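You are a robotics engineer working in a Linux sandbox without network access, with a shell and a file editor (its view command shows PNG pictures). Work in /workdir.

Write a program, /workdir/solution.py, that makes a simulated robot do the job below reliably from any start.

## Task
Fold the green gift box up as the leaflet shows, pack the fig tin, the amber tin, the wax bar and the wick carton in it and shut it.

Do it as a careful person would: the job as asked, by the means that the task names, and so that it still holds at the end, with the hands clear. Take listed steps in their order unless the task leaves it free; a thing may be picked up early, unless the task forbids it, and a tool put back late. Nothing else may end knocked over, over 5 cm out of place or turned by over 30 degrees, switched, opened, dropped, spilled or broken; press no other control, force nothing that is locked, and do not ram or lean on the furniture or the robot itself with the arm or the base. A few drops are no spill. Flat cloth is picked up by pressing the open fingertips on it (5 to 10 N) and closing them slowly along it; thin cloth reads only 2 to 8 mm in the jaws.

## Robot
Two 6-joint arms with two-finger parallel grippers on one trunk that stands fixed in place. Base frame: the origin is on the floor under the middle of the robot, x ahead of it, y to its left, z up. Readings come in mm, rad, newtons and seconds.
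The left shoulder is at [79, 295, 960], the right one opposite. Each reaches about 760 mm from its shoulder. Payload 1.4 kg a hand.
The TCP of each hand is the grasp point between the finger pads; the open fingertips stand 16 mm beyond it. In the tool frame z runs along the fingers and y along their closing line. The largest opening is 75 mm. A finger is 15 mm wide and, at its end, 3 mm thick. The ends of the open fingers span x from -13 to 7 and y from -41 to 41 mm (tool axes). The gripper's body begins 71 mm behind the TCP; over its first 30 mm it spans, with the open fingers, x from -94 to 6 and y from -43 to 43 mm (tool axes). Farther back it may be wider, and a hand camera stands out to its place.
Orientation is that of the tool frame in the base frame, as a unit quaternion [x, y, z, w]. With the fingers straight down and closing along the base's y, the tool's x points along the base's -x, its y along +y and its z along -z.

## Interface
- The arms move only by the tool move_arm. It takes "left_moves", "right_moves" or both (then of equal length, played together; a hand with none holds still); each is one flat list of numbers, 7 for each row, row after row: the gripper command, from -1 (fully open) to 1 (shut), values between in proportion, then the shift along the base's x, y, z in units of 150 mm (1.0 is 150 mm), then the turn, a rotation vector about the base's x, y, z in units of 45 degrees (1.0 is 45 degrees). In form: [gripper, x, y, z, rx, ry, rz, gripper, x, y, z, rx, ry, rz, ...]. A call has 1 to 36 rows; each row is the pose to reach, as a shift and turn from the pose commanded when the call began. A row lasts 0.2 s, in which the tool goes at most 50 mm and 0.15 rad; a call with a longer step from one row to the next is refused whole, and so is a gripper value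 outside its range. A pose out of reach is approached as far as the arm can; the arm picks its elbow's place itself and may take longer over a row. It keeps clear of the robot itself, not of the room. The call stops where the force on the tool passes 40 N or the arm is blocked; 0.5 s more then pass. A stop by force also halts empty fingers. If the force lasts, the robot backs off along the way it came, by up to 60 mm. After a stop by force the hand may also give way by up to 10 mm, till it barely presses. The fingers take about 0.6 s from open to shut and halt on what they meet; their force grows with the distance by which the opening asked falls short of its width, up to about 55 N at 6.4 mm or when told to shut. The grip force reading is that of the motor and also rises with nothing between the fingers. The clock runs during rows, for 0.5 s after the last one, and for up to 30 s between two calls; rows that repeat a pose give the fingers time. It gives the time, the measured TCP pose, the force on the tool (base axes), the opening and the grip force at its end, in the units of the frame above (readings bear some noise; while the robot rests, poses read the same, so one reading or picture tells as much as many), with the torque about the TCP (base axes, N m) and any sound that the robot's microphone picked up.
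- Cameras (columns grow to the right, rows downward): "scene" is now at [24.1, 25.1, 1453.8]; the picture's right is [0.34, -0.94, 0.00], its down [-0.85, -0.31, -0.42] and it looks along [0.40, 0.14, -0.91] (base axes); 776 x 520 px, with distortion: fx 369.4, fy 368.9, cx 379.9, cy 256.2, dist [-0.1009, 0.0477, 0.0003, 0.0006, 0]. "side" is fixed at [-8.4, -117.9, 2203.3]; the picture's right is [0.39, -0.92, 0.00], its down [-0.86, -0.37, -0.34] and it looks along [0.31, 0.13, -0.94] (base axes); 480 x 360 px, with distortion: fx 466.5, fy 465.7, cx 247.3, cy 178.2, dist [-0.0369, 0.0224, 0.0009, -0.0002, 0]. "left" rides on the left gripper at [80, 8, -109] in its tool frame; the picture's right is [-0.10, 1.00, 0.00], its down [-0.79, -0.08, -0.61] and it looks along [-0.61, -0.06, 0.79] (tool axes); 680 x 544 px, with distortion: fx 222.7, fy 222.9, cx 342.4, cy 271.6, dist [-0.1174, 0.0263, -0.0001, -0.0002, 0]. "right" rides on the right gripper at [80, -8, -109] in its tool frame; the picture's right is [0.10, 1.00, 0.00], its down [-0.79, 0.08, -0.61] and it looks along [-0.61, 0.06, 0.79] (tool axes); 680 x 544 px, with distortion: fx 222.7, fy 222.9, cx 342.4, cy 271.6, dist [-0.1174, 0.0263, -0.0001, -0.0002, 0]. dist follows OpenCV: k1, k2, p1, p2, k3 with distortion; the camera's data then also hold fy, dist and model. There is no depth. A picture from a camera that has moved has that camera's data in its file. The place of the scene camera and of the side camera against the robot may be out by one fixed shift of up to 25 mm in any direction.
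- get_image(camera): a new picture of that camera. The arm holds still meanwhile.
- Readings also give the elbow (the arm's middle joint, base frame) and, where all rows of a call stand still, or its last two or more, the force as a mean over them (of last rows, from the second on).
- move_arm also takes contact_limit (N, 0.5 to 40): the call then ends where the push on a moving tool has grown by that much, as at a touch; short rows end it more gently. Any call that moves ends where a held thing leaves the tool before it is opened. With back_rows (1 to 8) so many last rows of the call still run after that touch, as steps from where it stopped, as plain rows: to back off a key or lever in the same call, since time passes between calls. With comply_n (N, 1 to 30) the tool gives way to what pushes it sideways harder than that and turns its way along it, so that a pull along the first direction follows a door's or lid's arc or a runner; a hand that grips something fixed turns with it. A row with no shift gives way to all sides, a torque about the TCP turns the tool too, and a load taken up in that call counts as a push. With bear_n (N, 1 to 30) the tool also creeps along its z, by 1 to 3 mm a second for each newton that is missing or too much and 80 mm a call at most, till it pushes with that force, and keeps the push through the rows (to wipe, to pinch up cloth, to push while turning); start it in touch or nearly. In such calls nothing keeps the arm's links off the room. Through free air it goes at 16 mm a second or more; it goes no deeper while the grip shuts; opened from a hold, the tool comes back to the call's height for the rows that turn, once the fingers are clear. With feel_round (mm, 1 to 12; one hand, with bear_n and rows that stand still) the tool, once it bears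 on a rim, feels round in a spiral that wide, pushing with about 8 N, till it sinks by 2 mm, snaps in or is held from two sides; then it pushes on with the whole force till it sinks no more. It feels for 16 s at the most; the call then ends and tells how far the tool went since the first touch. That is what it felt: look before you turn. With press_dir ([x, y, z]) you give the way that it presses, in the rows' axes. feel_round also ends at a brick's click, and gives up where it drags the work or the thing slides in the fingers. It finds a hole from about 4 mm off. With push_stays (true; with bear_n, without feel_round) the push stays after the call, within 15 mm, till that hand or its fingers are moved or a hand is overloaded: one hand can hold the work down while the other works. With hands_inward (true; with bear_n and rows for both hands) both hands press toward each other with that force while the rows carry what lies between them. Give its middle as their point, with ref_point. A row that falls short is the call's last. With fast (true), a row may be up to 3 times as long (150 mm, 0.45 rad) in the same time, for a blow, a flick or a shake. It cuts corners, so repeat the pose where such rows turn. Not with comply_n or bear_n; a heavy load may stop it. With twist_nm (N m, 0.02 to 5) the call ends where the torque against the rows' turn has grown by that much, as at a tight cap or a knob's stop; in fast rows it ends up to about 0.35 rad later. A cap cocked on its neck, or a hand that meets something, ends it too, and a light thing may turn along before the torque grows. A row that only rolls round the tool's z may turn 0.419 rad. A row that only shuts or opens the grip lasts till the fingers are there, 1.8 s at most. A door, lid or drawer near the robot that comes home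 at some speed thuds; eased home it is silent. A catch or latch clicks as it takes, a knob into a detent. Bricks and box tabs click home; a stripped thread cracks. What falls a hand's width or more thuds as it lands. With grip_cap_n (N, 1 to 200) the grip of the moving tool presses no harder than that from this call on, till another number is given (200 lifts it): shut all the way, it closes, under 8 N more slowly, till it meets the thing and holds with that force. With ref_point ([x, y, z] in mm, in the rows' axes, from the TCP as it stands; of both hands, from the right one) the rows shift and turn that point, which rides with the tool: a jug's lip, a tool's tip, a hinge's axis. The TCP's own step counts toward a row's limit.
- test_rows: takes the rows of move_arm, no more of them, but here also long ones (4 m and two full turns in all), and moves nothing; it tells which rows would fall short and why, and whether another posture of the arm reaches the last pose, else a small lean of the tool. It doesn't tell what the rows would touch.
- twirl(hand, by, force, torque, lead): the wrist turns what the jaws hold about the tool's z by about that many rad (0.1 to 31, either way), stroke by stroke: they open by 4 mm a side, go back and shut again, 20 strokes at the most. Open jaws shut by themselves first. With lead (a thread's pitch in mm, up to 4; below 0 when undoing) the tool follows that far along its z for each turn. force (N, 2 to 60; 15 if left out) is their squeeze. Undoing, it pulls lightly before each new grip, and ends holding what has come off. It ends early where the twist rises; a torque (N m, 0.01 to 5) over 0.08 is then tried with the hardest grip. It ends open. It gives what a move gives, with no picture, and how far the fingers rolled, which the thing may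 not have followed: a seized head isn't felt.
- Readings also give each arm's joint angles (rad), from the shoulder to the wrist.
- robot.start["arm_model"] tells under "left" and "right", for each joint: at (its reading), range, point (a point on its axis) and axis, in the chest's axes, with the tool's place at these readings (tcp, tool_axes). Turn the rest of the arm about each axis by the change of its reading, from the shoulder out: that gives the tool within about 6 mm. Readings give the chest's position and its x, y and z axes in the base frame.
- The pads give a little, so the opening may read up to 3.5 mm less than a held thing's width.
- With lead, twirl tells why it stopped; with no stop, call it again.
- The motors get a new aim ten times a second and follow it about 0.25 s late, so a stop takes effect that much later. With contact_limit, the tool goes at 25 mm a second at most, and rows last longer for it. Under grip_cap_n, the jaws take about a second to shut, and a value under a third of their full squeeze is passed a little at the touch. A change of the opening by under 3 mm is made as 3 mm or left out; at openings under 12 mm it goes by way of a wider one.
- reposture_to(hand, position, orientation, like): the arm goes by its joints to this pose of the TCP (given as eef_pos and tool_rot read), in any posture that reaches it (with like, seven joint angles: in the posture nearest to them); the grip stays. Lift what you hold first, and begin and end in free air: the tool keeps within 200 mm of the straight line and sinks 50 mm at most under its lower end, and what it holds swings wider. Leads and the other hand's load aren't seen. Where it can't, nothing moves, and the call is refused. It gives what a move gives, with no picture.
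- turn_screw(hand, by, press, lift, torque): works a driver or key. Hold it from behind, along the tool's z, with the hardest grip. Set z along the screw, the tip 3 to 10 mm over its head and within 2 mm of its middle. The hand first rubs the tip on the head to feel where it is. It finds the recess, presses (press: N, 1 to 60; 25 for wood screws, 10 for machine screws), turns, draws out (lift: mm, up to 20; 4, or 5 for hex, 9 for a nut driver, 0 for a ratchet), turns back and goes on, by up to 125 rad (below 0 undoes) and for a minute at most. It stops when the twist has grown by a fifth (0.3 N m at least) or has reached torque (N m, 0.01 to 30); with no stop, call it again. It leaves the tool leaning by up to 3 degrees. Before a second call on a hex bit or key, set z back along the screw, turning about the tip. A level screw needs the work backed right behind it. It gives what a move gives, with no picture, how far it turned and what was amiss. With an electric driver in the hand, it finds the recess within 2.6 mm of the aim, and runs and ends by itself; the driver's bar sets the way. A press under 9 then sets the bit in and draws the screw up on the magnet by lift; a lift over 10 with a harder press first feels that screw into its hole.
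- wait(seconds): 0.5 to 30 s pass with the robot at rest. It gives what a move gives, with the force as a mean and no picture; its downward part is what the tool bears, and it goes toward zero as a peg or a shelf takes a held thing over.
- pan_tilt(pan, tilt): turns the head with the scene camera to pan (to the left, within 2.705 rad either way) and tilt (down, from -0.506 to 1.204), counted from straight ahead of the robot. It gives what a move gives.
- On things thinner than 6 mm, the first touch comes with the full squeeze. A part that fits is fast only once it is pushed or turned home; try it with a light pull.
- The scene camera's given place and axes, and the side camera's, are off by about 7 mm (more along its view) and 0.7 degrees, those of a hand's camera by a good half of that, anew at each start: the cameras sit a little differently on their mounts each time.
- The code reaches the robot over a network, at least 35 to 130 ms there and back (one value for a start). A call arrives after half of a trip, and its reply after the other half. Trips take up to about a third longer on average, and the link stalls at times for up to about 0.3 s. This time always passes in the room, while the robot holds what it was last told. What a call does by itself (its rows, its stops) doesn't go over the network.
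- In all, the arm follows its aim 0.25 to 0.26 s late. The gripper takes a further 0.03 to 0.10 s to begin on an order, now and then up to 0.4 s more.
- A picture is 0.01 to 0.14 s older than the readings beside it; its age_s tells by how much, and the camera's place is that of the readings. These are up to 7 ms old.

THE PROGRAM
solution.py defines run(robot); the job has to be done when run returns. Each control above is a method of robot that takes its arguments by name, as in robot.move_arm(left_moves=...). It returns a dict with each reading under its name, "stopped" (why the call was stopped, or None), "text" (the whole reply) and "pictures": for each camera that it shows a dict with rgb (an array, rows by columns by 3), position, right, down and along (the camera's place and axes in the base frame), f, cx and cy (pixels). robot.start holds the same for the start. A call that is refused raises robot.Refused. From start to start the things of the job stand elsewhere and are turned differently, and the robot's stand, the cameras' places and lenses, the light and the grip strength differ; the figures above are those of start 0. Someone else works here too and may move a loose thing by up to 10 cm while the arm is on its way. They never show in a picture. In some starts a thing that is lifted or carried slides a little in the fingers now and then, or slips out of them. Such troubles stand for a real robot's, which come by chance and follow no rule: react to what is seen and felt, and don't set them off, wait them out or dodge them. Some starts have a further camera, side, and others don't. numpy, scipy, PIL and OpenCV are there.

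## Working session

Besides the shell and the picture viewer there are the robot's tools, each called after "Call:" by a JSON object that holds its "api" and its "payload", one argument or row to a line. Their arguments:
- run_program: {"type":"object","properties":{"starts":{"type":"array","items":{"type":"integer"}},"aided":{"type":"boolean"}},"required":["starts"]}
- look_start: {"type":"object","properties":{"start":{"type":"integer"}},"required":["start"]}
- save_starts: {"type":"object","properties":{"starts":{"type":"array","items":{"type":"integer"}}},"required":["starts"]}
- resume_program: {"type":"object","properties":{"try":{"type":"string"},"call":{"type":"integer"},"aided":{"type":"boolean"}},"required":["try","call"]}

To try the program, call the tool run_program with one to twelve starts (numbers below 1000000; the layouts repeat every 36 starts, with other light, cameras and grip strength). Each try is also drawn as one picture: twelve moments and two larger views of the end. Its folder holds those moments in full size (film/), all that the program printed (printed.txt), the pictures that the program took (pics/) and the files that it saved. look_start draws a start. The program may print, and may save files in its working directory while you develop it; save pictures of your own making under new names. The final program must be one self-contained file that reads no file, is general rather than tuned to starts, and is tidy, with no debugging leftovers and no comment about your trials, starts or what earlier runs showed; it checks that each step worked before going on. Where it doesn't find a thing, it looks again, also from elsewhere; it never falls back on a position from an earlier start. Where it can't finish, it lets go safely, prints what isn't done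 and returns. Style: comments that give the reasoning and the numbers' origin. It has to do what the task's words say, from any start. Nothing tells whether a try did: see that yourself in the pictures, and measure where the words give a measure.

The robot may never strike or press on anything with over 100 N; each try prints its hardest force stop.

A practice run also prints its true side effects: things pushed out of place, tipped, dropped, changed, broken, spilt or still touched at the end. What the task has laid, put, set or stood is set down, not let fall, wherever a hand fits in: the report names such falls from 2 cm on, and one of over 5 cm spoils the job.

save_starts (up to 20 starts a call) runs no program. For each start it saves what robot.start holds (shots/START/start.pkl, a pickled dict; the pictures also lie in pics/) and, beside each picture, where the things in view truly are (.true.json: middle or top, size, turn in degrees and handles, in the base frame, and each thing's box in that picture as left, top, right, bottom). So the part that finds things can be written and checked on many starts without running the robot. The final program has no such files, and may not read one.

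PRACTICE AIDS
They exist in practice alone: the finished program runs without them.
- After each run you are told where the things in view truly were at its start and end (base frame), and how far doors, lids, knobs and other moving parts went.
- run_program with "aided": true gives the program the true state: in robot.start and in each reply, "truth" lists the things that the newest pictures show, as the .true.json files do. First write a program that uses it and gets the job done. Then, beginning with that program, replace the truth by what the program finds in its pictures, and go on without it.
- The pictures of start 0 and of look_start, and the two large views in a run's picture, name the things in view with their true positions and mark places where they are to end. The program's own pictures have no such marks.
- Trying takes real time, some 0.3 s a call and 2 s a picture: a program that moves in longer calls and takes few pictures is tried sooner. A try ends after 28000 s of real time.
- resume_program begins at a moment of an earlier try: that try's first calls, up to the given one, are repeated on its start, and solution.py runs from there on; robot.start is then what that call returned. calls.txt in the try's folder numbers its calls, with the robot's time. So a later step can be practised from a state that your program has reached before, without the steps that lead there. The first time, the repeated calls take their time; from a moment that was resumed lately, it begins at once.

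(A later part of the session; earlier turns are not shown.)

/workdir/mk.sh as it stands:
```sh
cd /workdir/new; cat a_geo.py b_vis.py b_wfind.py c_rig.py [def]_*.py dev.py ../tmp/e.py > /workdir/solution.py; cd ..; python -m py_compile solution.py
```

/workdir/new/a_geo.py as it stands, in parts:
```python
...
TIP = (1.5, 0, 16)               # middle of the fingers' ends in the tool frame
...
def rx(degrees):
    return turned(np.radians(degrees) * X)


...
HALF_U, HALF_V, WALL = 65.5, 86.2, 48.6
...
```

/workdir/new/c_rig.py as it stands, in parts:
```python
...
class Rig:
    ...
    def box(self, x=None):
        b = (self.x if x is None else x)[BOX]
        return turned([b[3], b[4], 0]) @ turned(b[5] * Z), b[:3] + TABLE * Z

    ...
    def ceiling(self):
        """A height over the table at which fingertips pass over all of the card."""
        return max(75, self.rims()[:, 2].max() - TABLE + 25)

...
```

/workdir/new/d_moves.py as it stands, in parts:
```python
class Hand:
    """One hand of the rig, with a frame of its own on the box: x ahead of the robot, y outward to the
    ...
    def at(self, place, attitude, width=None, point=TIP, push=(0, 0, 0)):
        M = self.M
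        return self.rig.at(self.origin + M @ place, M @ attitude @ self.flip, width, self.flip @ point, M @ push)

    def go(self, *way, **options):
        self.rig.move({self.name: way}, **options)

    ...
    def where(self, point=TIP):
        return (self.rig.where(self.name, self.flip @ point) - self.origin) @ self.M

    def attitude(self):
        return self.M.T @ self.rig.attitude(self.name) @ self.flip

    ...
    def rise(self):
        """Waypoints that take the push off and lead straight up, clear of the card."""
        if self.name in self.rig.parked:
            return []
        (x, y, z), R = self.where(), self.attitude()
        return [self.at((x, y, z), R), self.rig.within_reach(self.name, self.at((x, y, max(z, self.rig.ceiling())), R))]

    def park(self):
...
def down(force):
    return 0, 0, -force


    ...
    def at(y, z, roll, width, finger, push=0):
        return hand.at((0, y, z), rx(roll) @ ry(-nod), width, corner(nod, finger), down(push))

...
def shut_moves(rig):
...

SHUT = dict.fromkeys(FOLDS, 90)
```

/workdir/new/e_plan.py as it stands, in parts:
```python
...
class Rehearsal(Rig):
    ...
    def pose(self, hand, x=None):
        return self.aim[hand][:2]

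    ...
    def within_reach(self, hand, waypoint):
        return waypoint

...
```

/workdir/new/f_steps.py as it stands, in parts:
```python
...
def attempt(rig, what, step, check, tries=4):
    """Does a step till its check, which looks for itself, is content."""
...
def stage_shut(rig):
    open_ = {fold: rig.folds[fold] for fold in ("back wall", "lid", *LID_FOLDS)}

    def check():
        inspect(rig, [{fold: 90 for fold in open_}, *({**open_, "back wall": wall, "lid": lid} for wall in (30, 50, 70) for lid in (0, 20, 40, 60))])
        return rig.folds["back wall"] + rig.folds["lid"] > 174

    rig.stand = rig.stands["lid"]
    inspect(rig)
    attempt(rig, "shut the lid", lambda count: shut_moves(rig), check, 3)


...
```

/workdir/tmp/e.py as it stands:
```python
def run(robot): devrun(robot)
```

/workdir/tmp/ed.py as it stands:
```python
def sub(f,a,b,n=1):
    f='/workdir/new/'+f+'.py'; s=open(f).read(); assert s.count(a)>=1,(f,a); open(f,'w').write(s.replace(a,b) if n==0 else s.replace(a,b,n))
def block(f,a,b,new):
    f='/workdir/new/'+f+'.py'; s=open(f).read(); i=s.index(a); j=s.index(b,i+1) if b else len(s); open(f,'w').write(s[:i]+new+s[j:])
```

```bash
cd /workdir; awk '/TRY pack the fig tin 0/,/TRY pack the fig tin 2/' runs/114_start21/log.txt | sed "s/ w0.0 g[34].//; s/^ \. //; s/'stops so far[^']*'//" | cut -c1-230;  awk '/TRY fold the back wall 0/,/TRY fold the left wing/' runs/114_start22/log.txt | sed "s/ w0.0 g[34].//; s/^ \. //; s/'stops so far[^']*'//" | cut -c1-130
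```

```text
TRY pack the fig tin 0 call 388
389  r [256 -107 55] is [262 -111 51] F [-2 0 2] w71.6 g0 [] 
   sight 390 fig tin 0.56 [244 -222 44] off [-8 -4] z 749.0 tilt 0
BLOCKED the fig tin is not where it was
391  r [262 -111 51] is [267 -115 47] F [-1 0 2] w75.0 g0 [] 
392  r [267 7 162] is [267 -115 47] F [-2 1 1] w75.0 g0 ["right SHORT: row 1 (row 1: the arm would meet the robot's body; short by 6.0 mm and 0.0 rad)", ] 
   look 394 s  391/429  box [320 39] -83 off [14 -2 -2] -1.4  
   sight 395 fig tin 0.91 [243 -225 83] off [-8 -5] z 749.0 tilt 0
  => pack the fig tin False | wt=88 fw=89 iw=91 lfe=90 rs=92 rfe=90 ls=90 rbe=91 bw=16 lbe=91 rw=94 lw=96 l=6 f=54
TRY pack the fig tin 1 call 395
396  r [253 -108 55] is [255 -112 52] F [-1 -0 1] w71.9 g0 [] 
   sight 397 fig tin 0.73 [241 -224 104] off [-9 -4] z 749.0 tilt 0
398  r [252 -109 12] is [251 -112 9] F [2 -2 2] w71.9 g0 [] 
399  r [252 -109 3] is [252 -112 3] F [1 -0 6] w71.9 g0 [] l=6
400  r [252 -109 3] is [251 -111 3] F [1 -0 5] w48.0 g13 [] 
401  r [309 -97 105] is [313 -97 104] F [1 2 -0] w48.0 g13 [] 
402  r [309 -97 14] is [311 -99 12] F [1 -0 1] w48.0 g13 [] 
403  r [309 -97 3] is [310 -100 3] F [0 -1 4] w48.0 g12 [] 
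404  r [309 -97 4] is [308 -104 4] F [1 -1 -0] w63.9 g0 [] 
405  r [309 -97 70] is [311 -96 69] F [0 -1 -2] w64.2 g0 [] 
406  r [266 7 160] is [265 7 160] F [1 -6 -1] w64.2 g0 [] 
   look 407 s  394/431  box [320 39] -83 off [14 -3 -2] -1.5  
   sight 408 fig tin 0.91 [259 -283 93] off [-8 -4] z 749.0 tilt 0
  => pack the fig tin False | wt=88 fw=89 iw=91 lfe=90 rs=92 rfe=90 ls=90 rbe=91 bw=15 lbe=91 rw=94 lw=96 l=6 f=54
TRY pack the fig tin 2 call 408
TRY fold the back wall 0 call 220
221  l [-62 0 80] is [-62 -1 79] F [-2 -3 1] w36.3 g0  TIP [-58.9 1.3] [89.4 90.8 88.3]
   look 222 l  229/291 [3 0 1] box [382 24] -90 off [3 11 -1] 1.8  
223  l [-63 -0 22] is [-62 2 20] F [0 -1 1] w36.3 g0  TIP [-58.9 1.3] [89.4 90.8 88.3]
224  l [-63 -0 22] is [-62 1 19] F [-1 -2 1] w7.0 g55  TIP [-60.1 1.2] [89.8 91.2 89.4]
225  l [-63 0 22] is [-62 -1 19] F [2 4 -1] w7.0 g55  TIP [-60.1 1.2] [89.8 91.2 89.4] BOX[375 12 741 -90 0]
   look 226 s  305/337  box [379 21] -88 off [4 9 -1] 1.6 rbe=86(92) OFF
227  r [292 -0 12] is [297 2 9] F [1 0 1]  TIP [-60.1 1.2] [89.8 91.2 89.4]
   look 228 r  181/222 [-1 5 -0] box [377 20] -89 off [2 8 -1] 1.4  
229  l [-66 -0 22] is [-67 0 19] F [3 4 -1] w7.0 g55  TIP [-60.1 1.3] [89.5 91.2 89.4] BOX[373 14 749 -90 7]
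230  r [263 -0 5] is [266 -3 1] F [2 3 -2]  TIP [-60.1 1.3] [89.5 91.2 89.4]
231  l [-62 -0 22] is [-66 -1 18] F [-3 -2 6] w7.0 g55  TIP [-60.2 1.2] [90.1 91.3 89.4] BOX[374 15 741 -90 0]
232  r [204 -0 147] is [208 -4 145] F [1 0 -2]  TIP [-60.1 1.2] [90.1 91.3 89.3]
233  r [57 -0 200] is [56 -2 200] F [1 -4 -1]  TIP [-60.1 1.2] [90.1 91.3 89.3]
234  r [248 -0 164] is [250 -0 161] F [-2 -3 -0]  TIP [-60.1 1.2] [90.1 91.3 89.3]
235  r [244 -24 178] is [246 -26 176] F [2 2 -1]  TIP [-60.1 1.2] [90.1 91.3 89.3]
   look 236 s  324/345  box [376 23] -89 off [3 8 -1] 1.4 bw=1(-0) 
  => fold the back wall False | ls=90 rs=91 lfe=90 lbe=91 rbe=92 rfe=90 fw=90 wt=91 iw=89
TRY fold the back wall 1 call 236
237  r [292 -0 12] is [292 0 8] F [1 -0 2]  TIP [-60.1 1.2] [90.1 91.3 89.3]
   look 238 r  189/232 [1 2 0] box [375 24] -89 off [2 9 -1] 1.3  
239  l [-66 0 22] is [-67 1 19] F [2 3 -1] w7.0 g55  TIP [-60.1 1.3] [89.5 91.3 89.3] BOX[372 17 750 -90 7]
240  r [263 -0 5] is [266 -4 -0] F [2 2 -1]  TIP [-60.1 1.3] [89.5 91.3 89.3]
241  l [-63 0 22] is [-65 -1 18] F [-3 -2 6] w7.0 g55  TIP [-60.1 1.2] [90.1 91.3 89.3] BOX[371 19 741 -90 0]
242  r [204 -0 147] is [212 -3 140] F [2 -1 -2]  TIP [-60.1 1.2] [90.2 91.3 89.3]
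243  r [57 -0 200] is [57 -2 200] F [2 -4 -1]  bw=83 l=11
244  r [248 -0 164] is [250 -3 159] F [-1 -3 -0]  f=1
245  r [248 -22 174] is [249 -25 171] F [0 4 -0]  
   look 246 s  325/341  box [373 27] -89 off [2 8 -1] 1.4 bw=32(83) 
  => fold the back wall True | ls=90 rs=91 lfe=90 lbe=91 rbe=92 rfe=90 bw=83 fw=90 wt=91 iw=89 l=11
SAVED back at call 246
TRY fold the left wing 0 call 246
```

```bash
cd /workdir; cat > tmp/p.py <<'E'
import sys; sys.path.insert(0,'tmp')
from ed import *
sub('d_moves','''        (x, y, z), R = self.where(), self.attitude()
        return [self.at((x, y, z), R), self.rig.within_reach(self.name, self.at((x, y, max(z, self.rig.ceiling())), R))]
''','''        (p, R, *_), true = self.rig.aim[self.name], self.rig.pose(self.name)[0]
        # In free air the hand rests within 10 mm of its aim; farther off, something holds it back.
        p = p if np.linalg.norm(p - true) < 10 else true
        climb = max(0, self.rig.box()[1][2] + self.rig.ceiling() - (p + R @ TIP)[2])
        return [(p, R, None, np.zeros(6)), self.rig.within_reach(self.name, (p + climb * Z, R, None, np.zeros(6)))]
''')
sub('d_moves','''SHUT = dict''','''def press_moves(rig):
    """Presses a lid home that stands a little open, near its front edge."""
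    hand = Hand(rig, "left", 90, (0, HALF_U))
    hand.go(*hand.rise(), hand.at((0, -25, 90), rx(0), 0))
    hand.go(hand.at((0, -25, WALL - 2), rx(0)), hand.at((0, -25, WALL - 2), rx(0), push=down(5)), step=5, rest=3)
    hand.go(hand.at((0, -25, 90), rx(0)), step=15)


SHUT = dict''')
sub('f_steps','''    attempt(rig, "shut the lid", lambda count: shut_moves(rig), check, 3)''','''    attempt(rig, "shut the lid", lambda count: (press_moves if rig.folds["back wall"] + rig.folds["lid"] > 150 else shut_moves)(rig), check, 4)''')
E
python tmp/p.py; sh mk.sh; grep -n "attitude()" new/*.py
```

```text
(no output)
```

Call:
{"api": "run_program", "payload": {
  "starts": [24,25,26,27,28,29,30,31,32,33,34,35],
  "aided": true
}}

```text
start 24: the program ran to its end; ended at 726 s after 393 calls; force stops 0; side effects: none; picture: runs/115_start24/film.png
truly, at the start (base frame, mm): green gift box middle [437.0, -11.0, 741.0], turned -92.0 degrees; fig tin middle [429.0, -307.0, 749.0], turned 133.0 degrees; green gift box inside top [439.0, -11.0, 742.0], turned -92.0 degrees; amber tin middle [445.0, -209.0, 749.0], turned 79.0 degrees; wax bar middle [291.0, 159.0, 749.0], turned 69.0 degrees; wick carton middle [415.0, 211.0, 749.0], turned -148.0 degrees; green gift box left front ear middle [349.0, 102.0, 741.0], turned to -0.0 degrees (shut 90.0, open 0.0); green gift box inner wall middle [293.0, -6.0, 741.0], turned to -0.0 degrees (shut 90.0, open 0.0); green gift box wall top middle [320.0, -7.0, 741.0], turned to -0.0 degrees (shut 90.0, open 0.0); green gift box left side middle [441.0, 100.0, 741.0], turned to -0.0 degrees (shut 90.0, open 0.0); green gift box front wall middle [347.0, -8.0, 741.0], turned to -0.0 degrees (shut 90.0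, open 0.0); green gift box right front ear middle [342.0, -118.0, 741.0], turned to -0.0 degrees (shut 90.0, open 0.0); green gift box right side middle [434.0, -121.0, 741.0], turned to -0.0 degrees (shut 90.0, open 0.0); green gift box left back ear middle [530.0, 97.0, 741.0], turned to 0.0 degrees (shut 90.0, open 0.0); green gift box back wall middle [527.0, -13.0, 741.0], turned to -0.0 degrees (shut 90.0, open 0.0); green gift box right back ear middle [523.0, -124.0, 741.0], turned to 0.0 degrees (shut 90.0, open 0.0)
truly, at the end (base frame, mm): green gift box middle [335.0, 14.0, 741.0], turned -179.0 degrees; fig tin middle [294.0, 39.0, 752.0], turned -135.0 degrees; green gift box inside top [335.0, 12.0, 742.0], turned -179.0 degrees; amber tin middle [292.0, -19.0, 752.0], turned 105.0 degrees; wax bar middle [382.0, 13.0, 751.0], turned -89.0 degrees; wick carton middle [340.0, 14.0, 751.0], turned 91.0 degrees; green gift box wall top middle [334.0, 77.0, 790.0], turned to 87.6 degrees (shut 90.0, open 0.0); green gift box front wall middle [334.0, 80.0, 766.0], turned to 89.4 degrees (shut 90.0, open 0.0); green gift box left front ear middle [391.0, 78.0, 766.0], turned to 89.6 degrees (shut 90.0, open 0.0); green gift box inner wall middle [334.0, 73.0, 766.0], turned to 91.5 degrees (shut 90.0, open 0.0); green gift box lid flap middle [334.0, 70.0, 766.0], turned to 85.7 degrees (shut 90.0, open 0.0); green gift box right front ear middle [277.0, 76.0, 766.0], turned to 89.6 degrees (shut 90.0, open 0.0); green gift box back wall middle [336.0, -53.0, 766.0], turned to 87.7 degrees (shut 90.0, open 0.0); green gift box left back ear middle [396.0, -48.0, 765.0], turned to 90.4 degrees (shut 90.0, open 0.0); green gift box right back ear middle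 [276.0, -50.0, 765.0], turned to 90.6 degrees (shut 90.0, open 0.0); green gift box lid middle [335.0, 8.0, 788.0], turned to 94.0 degrees (shut 90.0, open 0.0)
truly, parts that move: green gift box left front ear turns from 90 (shut) to 0 (open) degrees: -0 at the start, -43.5 to 172 on the way, 89.6 at the end; green gift box inner wall turns from 90 (shut) to 0 (open) degrees: -0 at the start, -0 to 108.5 on the way, 91.5 at the end; green gift box wall top turns from 90 (shut) to 0 (open) degrees: -0 at the start, -0 to 99.5 on the way, 87.6 at the end; green gift box left side turns from 90 (shut) to 0 (open) degrees: -0 at the start, -0 to 152.5 on the way, 89.6 at the end; green gift box front wall turns from 90 (shut) to 0 (open) degrees: -0 at the start, -0 to 90.6 on the way, 89.4 at the end; green gift box right front ear turns from 90 (shut) to 0 (open) degrees: -0 at the start, -74.8 to 172 on the way, 89.6 at the end; green gift box right side turns from 90 (shut) to 0 (open) degrees: -0 at the start, -0 to 160.8 on the way, 89.6 at the end; green gift box left back ear turns from 90 (shut) to 0 (open) degrees: 0 at the start, -43.4 to 172 on the way, 90.4 at the end

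start 25: the program ran to its end; ended at 708 s after 381 calls; force stops 0; side effects: none; picture: runs/115_start25/film.png
truly, at the start (base frame, mm): green gift box middle [491.0, -64.0, 741.0], turned -119.0 degrees; fig tin middle [358.0, -251.0, 749.0], turned 62.0 degrees; green gift box inside top [493.0, -65.0, 742.0], turned -119.0 degrees; amber tin middle [526.0, -277.0, 749.0], turned -72.0 degrees; wax bar middle [401.0, 185.0, 749.0], turned 63.0 degrees; wick carton middle [515.0, 263.0, 749.0], turned 163.0 degrees; slat twenty-nine of the second blind middle [212.0, 605.0, 989.0], turned to 0.0 degrees (shut -45.0, open 35.0); slat twenty-eight of the second blind middle [212.0, 605.0, 1035.0], turned to 0.0 degrees (shut -45.0, open 35.0); slat thirty of the second blind middle [212.0, 605.0, 944.0], turned to 0.0 degrees (shut -45.0, open 35.0); slat twenty-seven of the second blind middle [212.0, 605.0, 1080.0], turned to 0.0 degrees (shut -45.0, open 35.0); slat thirty-one of the second blind middle [212.0, 605.0, 899.0], turned to 0.0 degrees (shut -45.0, open 35.0); slat twenty-six of the second blind middle [212.0, 605.0, 1125.0], turned to 0.0 degrees (shut -45.0, open 35.0); slat thirty-two of the second blind middle [212.0, 605.0, 854.0], turned to 0.0 degrees (shut -45.0, open 35.0); green gift box right side middle [437.0, -161.0, 741.0], turned to -0.0 degrees (shut 90.0, open 0.0); green gift box right front ear middle [357.0, -116.0, 741.0], turned to -0.0 degrees (shut 90.0, open 0.0); slat twenty-five of the second blind middle [212.0, 605.0, 1170.0], turned to 0.0 degrees (shut -45.0, open 35.0)
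truly, at the end (base frame, mm): green gift box middle [358.0, -6.0, 741.0], turned -179.0 degrees; fig tin middle [315.0, 16.0, 752.0], turned -30.0 degrees; green gift box inside top [358.0, -7.0, 742.0], turned -179.0 degrees; amber tin middle [315.0, -39.0, 752.0], turned 8.0 degrees; wax bar middle [406.0, -6.0, 751.0], turned 91.0 degrees; wick carton middle [364.0, -7.0, 751.0], turned 91.0 degrees; green gift box wall top middle [357.0, 57.0, 790.0], turned to 89.5 degrees (shut 90.0, open 0.0); green gift box front wall middle [357.0, 60.0, 766.0], turned to 89.4 degrees (shut 90.0, open 0.0); green gift box inner wall middle [357.0, 54.0, 766.0], turned to 89.6 degrees (shut 90.0, open 0.0); green gift box back wall middle [359.0, -72.0, 766.0], turned to 87.6 degrees (shut 90.0, open 0.0); green gift box lid flap middle [357.0, 50.0, 767.0], turned to 86.1 degrees (shut 90.0, open 0.0); green gift box left front ear middle [414.0, 58.0, 766.0], turned to 89.6 degrees (shut 90.0, open 0.0); green gift box right front ear middle [300.0, 56.0, 766.0], turned to 89.6 degrees (shut 90.0, open 0.0); green gift box right back ear middle [299.0, -69.0, 765.0], turned to 90.4 degrees (shut 90.0, open 0.0); green gift box left back ear middle [418.0, -68.0, 766.0], turned to 90.2 degrees (shut 90.0, open 0.0); green gift box lid middle [358.0, -12.0, 788.0], turned to 93.6 degrees (shut 90.0, open 0.0)
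truly, parts that move: slat twenty-nine of the second blind turns from -45 (shut) to 35 (open) degrees: 0 at the start, 0 to 0 on the way, 0 at the end; slat twenty-eight of the second blind turns from -45 (shut) to 35 (open) degrees: 0 at the start, 0 to 0 on the way, 0 at the end; slat thirty of the second blind turns from -45 (shut) to 35 (open) degrees: 0 at the start, 0 to 0 on the way, 0 at the end; slat twenty-seven of the second blind turns from -45 (shut) to 35 (open) degrees: 0 at the start, 0 to 0 on the way, 0 at the end; slat thirty-one of the second blind turns from -45 (shut) to 35 (open) degrees: 0 at the start, 0 to 0 on the way, 0 at the end; slat twenty-six of the second blind turns from -45 (shut) to 35 (open) degrees: 0 at the start, 0 to 0 on the way, 0 at the end; slat thirty-two of the second blind turns from -45 (shut) to 35 (open) degrees: 0 at the start, 0 to 0 on the way, 0 at the end; green gift box right side turns from 90 (shut) to 0 (open) degrees: -0 at the start, -0 to 150.8 on the way, 89.6 at the end

start 26: the program ran to its end; ended at 747 s after 391 calls; force stops 0; side effects: none; picture: runs/115_start26/film.png
truly, at the start (base frame, mm): green gift box middle [360.0, -46.0, 741.0], turned -103.0 degrees; fig tin middle [319.0, -230.0, 749.0], turned -21.0 degrees; green gift box inside top [361.0, -46.0, 742.0], turned -103.0 degrees; amber tin middle [403.0, -301.0, 749.0], turned -26.0 degrees; wax bar middle [455.0, 212.0, 749.0], turned 172.0 degrees; wick carton middle [325.0, 269.0, 749.0], turned -125.0 degrees; green gift box right side middle [334.0, -154.0, 741.0], turned to 0.0 degrees (shut 90.0, open 0.0); green gift box left front ear middle [296.0, 82.0, 741.0], turned to -0.0 degrees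 (shut 90.0, open 0.0); green gift box right back ear middle [421.0, -174.0, 741.0], turned to 0.0 degrees (shut 90.0, open 0.0); green gift box left side middle [385.0, 62.0, 741.0], turned to -0.0 degrees (shut 90.0, open 0.0); green gift box right front ear middle [245.0, -132.0, 741.0], turned to -0.0 degrees (shut 90.0, open 0.0); green gift box front wall middle [272.0, -25.0, 741.0], turned to -0.0 degrees (shut 90.0, open 0.0); green gift box wall top middle [246.0, -19.0, 741.0], turned to -0.0 degrees (shut 90.0, open 0.0); green gift box inner wall middle [220.0, -13.0, 741.0], turned to -0.0 degrees (shut 90.0, open 0.0); green gift box back wall middle [447.0, -67.0, 741.0], turned to -0.0 degrees (shut 90.0, open 0.0); green gift box right lid wing middle [510.0, -185.0, 741.0], turned to 0.0 degrees (shut 90.0, open 0.0)
truly, at the end (base frame, mm): green gift box middle [357.0, -18.0, 741.0], turned -180.0 degrees; fig tin middle [314.0, 3.0, 752.0], turned -33.0 degrees; green gift box inside top [357.0, -20.0, 742.0], turned -180.0 degrees; amber tin middle [315.0, -53.0, 752.0], turned -119.0 degrees; wax bar middle [406.0, -19.0, 751.0], turned 91.0 degrees; wick carton middle [363.0, -20.0, 751.0], turned 91.0 degrees; green gift box wall top middle [357.0, 45.0, 790.0], turned to 89.3 degrees (shut 90.0, open 0.0); green gift box front wall middle [357.0, 47.0, 766.0], turned to 89.4 degrees (shut 90.0, open 0.0); green gift box back wall middle [357.0, -85.0, 766.0], turned to 87.6 degrees (shut 90.0, open 0.0); green gift box inner wall middle [357.0, 41.0, 766.0], turned to 89.8 degrees (shut 90.0, open 0.0); green gift box lid flap middle [357.0, 37.0, 765.0], turned to 85.4 degrees (shut 90.0, open 0.0); green gift box left front ear middle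 [414.0, 44.0, 766.0], turned to 89.6 degrees (shut 90.0, open 0.0); green gift box right back ear middle [297.0, -81.0, 765.0], turned to 90.0 degrees (shut 90.0, open 0.0); green gift box right front ear middle [300.0, 44.0, 765.0], turned to 89.6 degrees (shut 90.0, open 0.0); green gift box left back ear middle [417.0, -81.0, 765.0], turned to 90.0 degrees (shut 90.0, open 0.0); green gift box lid middle [357.0, -25.0, 788.0], turned to 94.4 degrees (shut 90.0, open 0.0)
truly, parts that move: green gift box right side turns from 90 (shut) to 0 (open) degrees: 0 at the start, 0 to 161.6 on the way, 90.1 at the end; green gift box left front ear turns from 90 (shut) to 0 (open) degrees: -0 at the start, -45.6 to 171.8 on the way, 89.6 at the end; green gift box right back ear turns from 90 (shut) to 0 (open) degrees: 0 at the start, -77.7 to 172 on the way, 90 at the end; green gift box left side turns from 90 (shut) to 0 (open) degrees: -0 at the start, -0 to 152.9 on the way, 89.6 at the end; green gift box right front ear turns from 90 (shut) to 0 (open) degrees: -0 at the start, -77.7 to 172 on the way, 89.6 at the end; green gift box front wall turns from 90 (shut) to 0 (open) degrees: -0 at the start, -0 to 90.6 on the way, 89.4 at the end; green gift box wall top turns from 90 (shut) to 0 (open) degrees: -0 at the start, -0 to 101.3 on the way, 89.3 at the end; green gift box inner wall turns from 90 (shut) to 0 (open) degrees: -0 at the start, -0 to 99.3 on the way, 89.8 at the end

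start 27: the program ran to its end; ended at 718 s after 389 calls; force stops 0; side effects: none; picture: runs/115_start27/film.png
truly, at the start (base frame, mm): green gift box middle [432.0, 71.0, 741.0], turned -103.0 degrees; fig tin middle [271.0, -104.0, 749.0], turned 102.0 degrees; green gift box inside top [434.0, 71.0, 742.0], turned -103.0 degrees; amber tin middle [440.0, -132.0, 749.0], turned 4.0 degrees; wax bar middle [433.0, 386.0, 749.0], turned -63.0 degrees; wick carton middle [530.0, 305.0, 749.0], turned -27.0 degrees; green gift box right front ear middle [318.0, -16.0, 741.0], turned to -0.0 degrees (shut 90.0, open 0.0); green gift box right side middle [408.0, -37.0, 741.0], turned to -0.0 degrees (shut 90.0, open 0.0); green gift box right back ear middle [495.0, -57.0, 741.0], turned to 0.0 degrees (shut 90.0, open 0.0); green gift box left front ear middle [367.0, 199.0, 741.0], turned to -0.0 degrees (shut 90.0, open 0.0); green gift box front wall middle [345.0, 91.0, 741.0], turned to -0.0 degrees (shut 90.0, open 0.0); green gift box wall top middle [318.0, 97.0, 741.0], turned to -0.0 degrees (shut 90.0, open 0.0); green gift box inner wall middle [292.0, 103.0, 741.0], turned to -0.0 degrees (shut 90.0, open 0.0); green gift box left side middle [457.0, 179.0, 741.0], turned to -0.0 degrees (shut 90.0, open 0.0); green gift box back wall middle [520.0, 51.0, 741.0], turned to -0.0 degrees (shut 90.0, open 0.0); green gift box right lid wing middle [584.0, -67.0, 741.0], turned to 0.0 degrees (shut 90.0, open 0.0)
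truly, at the end (base frame, mm): green gift box middle [338.0, 72.0, 741.0], turned -164.0 degrees; fig tin middle [289.0, 86.0, 752.0], turned -29.0 degrees; green gift box inside top [338.0, 71.0, 742.0], turned -164.0 degrees; amber tin middle [305.0, 32.0, 752.0], turned 25.0 degrees; wax bar middle [384.0, 85.0, 751.0], turned -74.0 degrees; wick carton middle [343.0, 74.0, 751.0], turned -75.0 degrees; green gift box wall top middle [321.0, 133.0, 790.0], turned to 89.7 degrees (shut 90.0, open 0.0); green gift box left front ear middle [376.0, 148.0, 766.0], turned to 89.6 degrees (shut 90.0, open 0.0); green gift box front wall middle [320.0, 135.0, 766.0], turned to 89.4 degrees (shut 90.0, open 0.0); green gift box inner wall middle [322.0, 130.0, 766.0], turned to 89.4 degrees (shut 90.0, open 0.0); green gift box lid flap middle [323.0, 126.0, 765.0], turned to 85.3 degrees (shut 90.0, open 0.0); green gift box right front ear middle [266.0, 117.0, 766.0], turned to 89.6 degrees (shut 90.0, open 0.0); green gift box left side middle [421.0, 96.0, 766.0], turned to 89.6 degrees (shut 90.0, open 0.0); green gift box left lid wing middle [416.0, 90.0, 769.0], turned to 96.0 degrees (shut 90.0, open 0.0); green gift box lid middle [340.0, 66.0, 787.0], turned to 94.5 degrees (shut 90.0, open 0.0); green gift box right lid wing middle [261.0, 46.0, 769.0], turned to 94.5 degrees (shut 90.0, open 0.0)
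truly, parts that move: green gift box right front ear turns from 90 (shut) to 0 (open) degrees: -0 at the start, -45 to 172 on the way, 89.6 at the end; green gift box right side turns from 90 (shut) to 0 (open) degrees: -0 at the start, -0 to 152.6 on the way, 89.6 at the end; green gift box right back ear turns from 90 (shut) to 0 (open) degrees: 0 at the start, -45 to 171.8 on the way, 89.9 at the end; green gift box left front ear turns from 90 (shut) to 0 (open) degrees: -0 at the start, -31.1 to 165.5 on the way, 89.6 at the end; green gift box front wall turns from 90 (shut) to 0 (open) degrees: -0 at the start, -0 to 90.7 on the way, 89.4 at the end; green gift box wall top turns from 90 (shut) to 0 (open) degrees: -0 at the start, -0 to 99.3 on the way, 89.7 at the end; green gift box inner wall turns from 90 (shut) to 0 (open) degrees: -0 at the start, -0 to 99.5 on the way, 89.4 at the end; green gift box left side turns from 90 (shut) to 0 (open) degrees: -0 at the start, -0 to 149.2 on the way, 89.6 at the end
put the wick carton aside: the wick carton is not where it was

start 28: the program ran to its end; ended at 753 s after 401 calls; force stops 1, the hardest at 40 N; side effects: none; picture: runs/115_start28/film.png
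truly, at the start (base frame, mm): green gift box middle [339.0, -6.0, 741.0], turned -87.0 degrees; fig tin middle [263.0, -211.0, 749.0], turned -106.0 degrees; green gift box inside top [341.0, -6.0, 742.0], turned -87.0 degrees; amber tin middle [446.0, -319.0, 749.0], turned 116.0 degrees; wax bar middle [510.0, 175.0, 749.0], turned -177.0 degrees; wick carton middle [431.0, 287.0, 749.0], turned 124.0 degrees; green gift box left side middle [333.0, 104.0, 741.0], turned to 0.0 degrees (shut 90.0, open 0.0); green gift box left back ear middle [422.0, 109.0, 741.0], turned to 0.0 degrees (shut 90.0, open 0.0); green gift box left front ear middle [241.0, 99.0, 741.0], turned to -0.0 degrees (shut 90.0, open 0.0); green gift box left lid wing middle [512.0, 104.0, 741.0], turned to 0.0 degrees (shut 90.0, open 0.0); green gift box right front ear middle [254.0, -122.0, 741.0], turned to -0.0 degrees (shut 90.0, open 0.0); green gift box right side middle [346.0, -117.0, 741.0], turned to 0.0 degrees (shut 90.0, open 0.0); green gift box back wall middle [429.0, -1.0, 741.0], turned to -0.0 degrees (shut 90.0, open 0.0); green gift box front wall middle [249.0, -11.0, 741.0], turned to -0.0 degrees (shut 90.0, open 0.0); green gift box right back ear middle [435.0, -111.0, 741.0], turned to 0.0 degrees (shut 90.0, open 0.0); green gift box wall top middle [222.0, -13.0, 741.0], turned to -0.0 degrees (shut 90.0, open 0.0)
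truly, at the end (base frame, mm): green gift box middle [364.0, -1.0, 741.0], turned -179.0 degrees; fig tin middle [323.0, 24.0, 752.0], turned -73.0 degrees; green gift box inside top [364.0, -2.0, 742.0], turned -179.0 degrees; amber tin middle [324.0, -34.0, 752.0], turned 112.0 degrees; wax bar middle [412.0, -2.0, 751.0], turned 91.0 degrees; wick carton middle [369.0, -2.0, 751.0], turned 92.0 degrees; green gift box wall top middle [363.0, 62.0, 790.0], turned to 89.0 degrees (shut 90.0, open 0.0); green gift box front wall middle [363.0, 65.0, 766.0], turned to 89.4 degrees (shut 90.0, open 0.0); green gift box back wall middle [365.0, -68.0, 766.0], turned to 87.7 degrees (shut 90.0, open 0.0); green gift box inner wall middle [364.0, 59.0, 766.0], turned to 90.2 degrees (shut 90.0, open 0.0); green gift box lid flap middle [364.0, 55.0, 765.0], turned to 85.3 degrees (shut 90.0, open 0.0); green gift box right front ear middle [307.0, 61.0, 765.0], turned to 89.6 degrees (shut 90.0, open 0.0); green gift box right back ear middle [306.0, -64.0, 765.0], turned to 90.2 degrees (shut 90.0, open 0.0); green gift box left front ear middle [421.0, 63.0, 766.0], turned to 89.6 degrees (shut 90.0, open 0.0); green gift box left back ear middle [425.0, -63.0, 765.0], turned to 90.1 degrees (shut 90.0, open 0.0); green gift box lid middle [364.0, -7.0, 787.0], turned to 94.4 degrees (shut 90.0, open 0.0)
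truly, parts that move: green gift box left side turns from 90 (shut) to 0 (open) degrees: 0 at the start, 0 to 160.4 on the way, 89.6 at the end; green gift box left back ear turns from 90 (shut) to 0 (open) degrees: 0 at the start, -73.5 to 172 on the way, 90.1 at the end; green gift box left front ear turns from 90 (shut) to 0 (open) degrees: -0 at the start, -73.6 to 172 on the way, 89.6 at the end; green gift box left lid wing turns from 90 (shut) to 0 (open) degrees: 0 at the start, 0 to 172 on the way, 95.4 at the end; green gift box right front ear turns from 90 (shut) to 0 (open) degrees: -0 at the start, -72.6 to 172 on the way, 89.6 at the end; green gift box right side turns from 90 (shut) to 0 (open) degrees: 0 at the start, 0 to 160.2 on the way, 90.5 at the end; green gift box back wall turns from 90 (shut) to 0 (open) degrees: -0 at the start, -0.3 to 90.6 on the way, 87.7 at the end; green gift box front wall turns from 90 (shut) to 0 (open) degrees: -0 at the start, -0 to 90.6 on the way, 89.4 at the end
fold and lock the front wall: stopped in row 2 (right hand): the force on the tool passed its limit at 40 N (the readings are from after the stop); the commanded pose is now the measured one
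pack the fig tin: the fig tin is not where it was

start 29: the program ran to its end; ended at 836 s after 442 calls; force stops 2, the hardest at 40 N; side effects: none; picture: runs/115_start29/film.png
truly, at the start (base frame, mm): green gift box middle [399.0, -72.0, 741.0], turned -107.0 degrees; fig tin middle [516.0, -299.0, 749.0], turned -159.0 degrees; green gift box inside top [401.0, -73.0, 742.0], turned -107.0 degrees; amber tin middle [415.0, -347.0, 749.0], turned -84.0 degrees; wax bar middle [370.0, 173.0, 749.0], turned -36.0 degrees; wick carton middle [436.0, 281.0, 749.0], turned 85.0 degrees; green gift box left front ear middle [343.0, 60.0, 741.0], turned to -0.0 degrees (shut 90.0, open 0.0); green gift box inner wall middle [262.0, -31.0, 741.0], turned to -0.0 degrees (shut 90.0, open 0.0); green gift box wall top middle [287.0, -39.0, 741.0], turned to -0.0 degrees (shut 90.0, open 0.0); green gift box front wall middle [313.0, -46.0, 741.0], turned to -0.0 degrees (shut 90.0, open 0.0); green gift box left side middle [431.0, 34.0, 741.0], turned to -0.0 degrees (shut 90.0, open 0.0); green gift box right front ear middle [280.0, -152.0, 741.0], turned to -0.0 degrees (shut 90.0, open 0.0); green gift box right side middle [367.0, -178.0, 741.0], turned to -0.0 degrees (shut 90.0, open 0.0); green gift box left back ear middle [517.0, 7.0, 741.0], turned to 0.0 degrees (shut 90.0, open 0.0); green gift box back wall middle [486.0, -98.0, 741.0], turned to -0.0 degrees (shut 90.0, open 0.0); green gift box right back ear middle [453.0, -204.0, 741.0], turned to 0.0 degrees (shut 90.0, open 0.0)
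truly, at the end (base frame, mm): green gift box middle [360.0, 25.0, 741.0], turned -178.0 degrees; fig tin middle [316.0, 47.0, 752.0], turned -65.0 degrees; green gift box inside top [360.0, 23.0, 742.0], turned -178.0 degrees; amber tin middle [318.0, -6.0, 752.0], turned 10.0 degrees; wax bar middle [409.0, 26.0, 751.0], turned -88.0 degrees; wick carton middle [366.0, 22.0, 751.0], turned -87.0 degrees; green gift box wall top middle [357.0, 88.0, 790.0], turned to 87.4 degrees (shut 90.0, open 0.0); green gift box front wall middle [357.0, 90.0, 766.0], turned to 89.4 degrees (shut 90.0, open 0.0); green gift box inner wall middle [357.0, 84.0, 766.0], turned to 91.7 degrees (shut 90.0, open 0.0); green gift box lid flap middle [358.0, 80.0, 765.0], turned to 85.3 degrees (shut 90.0, open 0.0); green gift box left front ear middle [414.0, 90.0, 766.0], turned to 89.6 degrees (shut 90.0, open 0.0); green gift box right front ear middle [300.0, 85.0, 765.0], turned to 89.6 degrees (shut 90.0, open 0.0); green gift box back wall middle [362.0, -42.0, 766.0], turned to 87.6 degrees (shut 90.0, open 0.0); green gift box right back ear middle [303.0, -40.0, 765.0], turned to 89.8 degrees (shut 90.0, open 0.0); green gift box left back ear middle [422.0, -36.0, 765.0], turned to 89.8 degrees (shut 90.0, open 0.0); green gift box lid middle [360.0, 18.0, 787.0], turned to 94.4 degrees (shut 90.0, open 0.0)
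truly, parts that move: green gift box left front ear turns from 90 (shut) to 0 (open) degrees: -0 at the start, -50.7 to 172 on the way, 89.6 at the end; green gift box inner wall turns from 90 (shut) to 0 (open) degrees: -0 at the start, -0 to 106.9 on the way, 91.7 at the end; green gift box wall top turns from 90 (shut) to 0 (open) degrees: -0 at the start, -0 to 98.9 on the way, 87.4 at the end; green gift box front wall turns from 90 (shut) to 0 (open) degrees: -0 at the start, -0 to 90.6 on the way, 89.4 at the end; green gift box left side turns from 90 (shut) to 0 (open) degrees: -0 at the start, -0 to 154.4 on the way, 89.6 at the end; green gift box right front ear turns from 90 (shut) to 0 (open) degrees: -0 at the start, -75 to 172 on the way, 89.6 at the end; green gift box right side turns from 90 (shut) to 0 (open) degrees: -0 at the start, -0 to 160.7 on the way, 90.1 at the end; green gift box left back ear turns from 90 (shut) to 0 (open) degrees: 0 at the start, -50.6 to 172 on the way, 89.8 at the end
fold the left side: the left side lies too flat for a finger to get under it
fold the left side: stopped in row 8 (left hand): the force on the tool passed its limit at 40 N (the readings are from after the stop); the commanded pose is now the measured one
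fold and lock the front wall: stopped in row 4 (left hand): the force on the tool passed its limit at 40 N (the readings are from after the stop); the commanded pose is now the measured one
put the amber tin aside: the amber tin is not where it was

start 30: the program ran to its end; ended at 853 s after 492 calls; force stops 0; side effects: none; picture: runs/115_start30/film.png
truly, at the start (base frame, mm): green gift box middle [367.0, 93.0, 741.0], turned -104.0 degrees; fig tin middle [348.0, -173.0, 749.0], turned -103.0 degrees; green gift box inside top [368.0, 92.0, 742.0], turned -104.0 degrees; amber tin middle [411.0, -255.0, 749.0], turned -124.0 degrees; wax bar middle [328.0, 340.0, 749.0], turned -132.0 degrees; wick carton middle [509.0, 308.0, 749.0], turned 108.0 degrees; green gift box left side middle [394.0, 200.0, 741.0], turned to -0.0 degrees (shut 90.0, open 0.0); green gift box right front ear middle [251.0, 8.0, 741.0], turned to -0.0 degrees (shut 90.0, open 0.0); green gift box left front ear middle [305.0, 222.0, 741.0], turned to -0.0 degrees (shut 90.0, open 0.0); green gift box right side middle [340.0, -15.0, 741.0], turned to -0.0 degrees (shut 90.0, open 0.0); green gift box left back ear middle [480.0, 178.0, 741.0], turned to 0.0 degrees (shut 90.0, open 0.0); green gift box front wall middle [279.0, 115.0, 741.0], turned to -0.0 degrees (shut 90.0, open 0.0); green gift box right back ear middle [426.0, -36.0, 741.0], turned to 0.0 degrees (shut 90.0, open 0.0); green gift box wall top middle [253.0, 121.0, 741.0], turned to -0.0 degrees (shut 90.0, open 0.0); green gift box inner wall middle [227.0, 128.0, 741.0], turned to -0.0 degrees (shut 90.0, open 0.0); green gift box back wall middle [454.0, 71.0, 741.0], turned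 to -0.0 degrees (shut 90.0, open 0.0)
truly, at the end (base frame, mm): green gift box middle [399.0, 41.0, 741.0], turned 174.0 degrees; fig tin middle [265.0, -247.0, 749.0], turned -177.0 degrees; green gift box inside top [398.0, 39.0, 743.0], turned 174.0 degrees; amber tin middle [325.0, -306.0, 749.0], turned 161.0 degrees; wax bar middle [328.0, 340.0, 749.0], turned -132.0 degrees; wick carton middle [494.0, 349.0, 749.0], turned 164.0 degrees; green gift box inner wall middle [409.0, 138.0, 775.0], turned to 64.0 degrees (shut 90.0, open 0.0); green gift box lid flap middle [370.0, -214.0, 741.0], turned to 0.0 degrees (shut 90.0, open 0.0); green gift box wall top middle [411.0, 154.0, 756.0], turned to 57.0 degrees (shut 90.0, open 0.0); green gift box right front ear middle [348.0, 109.0, 766.0], turned to 91.1 degrees (shut 90.0, open 0.0); green gift box front wall middle [408.0, 130.0, 747.0], turned to 14.0 degrees (shut 90.0, open 0.0); green gift box lid middle [379.0, -134.0, 741.0], turned to 0.2 degrees (shut 90.0, open 0.0); green gift box left front ear middle [464.0, 96.0, 768.0], turned to 91.0 degrees (shut 90.0, open 0.0); green gift box right lid wing middle [279.0, -126.0, 741.0], turned to 0.7 degrees (shut 90.0, open 0.0); green gift box left lid wing middle [479.0, -148.0, 742.0], turned to 1.3 degrees (shut 90.0, open 0.0); green gift box right side middle [312.0, 50.0, 766.0], turned to 88.1 degrees (shut 90.0, open 0.0)
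truly, parts that move: green gift box left side turns from 90 (shut) to 0 (open) degrees: -0 at the start, -0 to 152.7 on the way, 85.1 at the end; green gift box right front ear turns from 90 (shut) to 0 (open) degrees: -0 at the start, -60.4 to 172 on the way, 91.1 at the end; green gift box left front ear turns from 90 (shut) to 0 (open) degrees: -0 at the start, -44.8 to 170.3 on the way, 91 at the end; green gift box right side turns from 90 (shut) to 0 (open) degrees: -0 at the start, -0 to 157.2 on the way, 88.1 at the end; green gift box left back ear turns from 90 (shut) to 0 (open) degrees: 0 at the start, -44.8 to 170.8 on the way, 90.6 at the end; green gift box front wall turns from 90 (shut) to 0 (open) degrees: -0 at the start, -1.9 to 90.6 on the way, 14 at the end; green gift box right back ear turns from 90 (shut) to 0 (open) degrees: 0 at the start, -60.3 to 172 on the way, 91.1 at the end; green gift box wall top turns from 90 (shut) to 0 (open) degrees: -0 at the start, -0.4 to 100 on the way, 57 at the end

start 31: the program ran to its end; ended at 763 s after 405 calls; force stops 0; side effects: none; picture: runs/115_start31/film.png
truly, at the start (base frame, mm): green gift box middle [276.0, 95.0, 741.0], turned -95.0 degrees; fig tin middle [503.0, -169.0, 749.0], turned 94.0 degrees; green gift box inside top [278.0, 94.0, 742.0], turned -95.0 degrees; amber tin middle [329.0, -137.0, 749.0], turned -133.0 degrees; wax bar middle [335.0, 291.0, 749.0], turned -158.0 degrees; wick carton middle [389.0, 442.0, 749.0], turned 21.0 degrees; green gift box right side middle [266.0, -16.0, 741.0], turned to 0.0 degrees (shut 90.0, open 0.0); green gift box right back ear middle [355.0, -23.0, 741.0], turned to 0.0 degrees (shut 90.0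, open 0.0); green gift box right front ear middle [175.0, -7.0, 741.0], turned to -0.0 degrees (shut 90.0, open 0.0); green gift box back wall middle [366.0, 86.0, 741.0], turned to -0.0 degrees (shut 90.0, open 0.0); green gift box front wall middle [186.0, 103.0, 741.0], turned to -0.0 degrees (shut 90.0, open 0.0); green gift box wall top middle [159.0, 105.0, 741.0], turned to -0.0 degrees (shut 90.0, open 0.0); green gift box right lid wing middle [445.0, -22.0, 741.0], turned to 0.0 degrees (shut 90.0, open 0.0); green gift box left side middle [286.0, 205.0, 741.0], turned to 0.0 degrees (shut 90.0, open 0.0); green gift box inner wall middle [133.0, 108.0, 741.0], turned to -0.0 degrees (shut 90.0, open 0.0); green gift box left front ear middle [195.0, 213.0, 741.0], turned to -0.0 degrees (shut 90.0, open 0.0)
truly, at the end (base frame, mm): green gift box middle [307.0, 91.0, 741.0], turned -174.0 degrees; fig tin middle [263.0, 115.0, 752.0], turned 119.0 degrees; green gift box inside top [307.0, 89.0, 742.0], turned -174.0 degrees; amber tin middle [269.0, 54.0, 752.0], turned -110.0 degrees; wax bar middle [354.0, 95.0, 751.0], turned 97.0 degrees; wick carton middle [312.0, 90.0, 751.0], turned -83.0 degrees; green gift box wall top middle [300.0, 153.0, 790.0], turned to 89.6 degrees (shut 90.0, open 0.0); green gift box left front ear middle [357.0, 159.0, 765.0], turned to 89.6 degrees (shut 90.0, open 0.0); green gift box front wall middle [300.0, 156.0, 766.0], turned to 89.4 degrees (shut 90.0, open 0.0); green gift box inner wall middle [301.0, 150.0, 766.0], turned to 89.5 degrees (shut 90.0, open 0.0); green gift box lid flap middle [301.0, 146.0, 764.0], turned to 84.8 degrees (shut 90.0, open 0.0); green gift box left side middle [393.0, 100.0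, 766.0], turned to 90.4 degrees (shut 90.0, open 0.0); green gift box left lid wing middle [388.0, 95.0, 769.0], turned to 94.7 degrees (shut 90.0, open 0.0); green gift box lid middle [308.0, 84.0, 787.0], turned to 95.0 degrees (shut 90.0, open 0.0); green gift box right front ear middle [244.0, 147.0, 766.0], turned to 89.6 degrees (shut 90.0, open 0.0); green gift box left back ear middle [373.0, 34.0, 765.0], turned to 89.5 degrees (shut 90.0, open 0.0)
truly, parts that move: green gift box right side turns from 90 (shut) to 0 (open) degrees: 0 at the start, 0 to 160.7 on the way, 89.8 at the end; green gift box right back ear turns from 90 (shut) to 0 (open) degrees: 0 at the start, -74.2 to 171.3 on the way, 89.4 at the end; green gift box right front ear turns from 90 (shut) to 0 (open) degrees: -0 at the start, -74.3 to 172 on the way, 89.6 at the end; green gift box back wall turns from 90 (shut) to 0 (open) degrees: -0 at the start, -0.1 to 90.6 on the way, 87.6 at the end; green gift box front wall turns from 90 (shut) to 0 (open) degrees: -0 at the start, -0 to 90.7 on the way, 89.4 at the end; green gift box wall top turns from 90 (shut) to 0 (open) degrees: -0 at the start, -0 to 99.8 on the way, 89.6 at the end; green gift box right lid wing turns from 90 (shut) to 0 (open) degrees: 0 at the start, 0 to 172 on the way, 94.1 at the end; green gift box left side turns from 90 (shut) to 0 (open) degrees: 0 at the start, 0 to 160.9 on the way, 90.4 at the end

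start 32: the program ran to its end; ended at 871 s after 463 calls; force stops 1, the hardest at 52 N; side effects: none; picture: runs/115_start32/film.png
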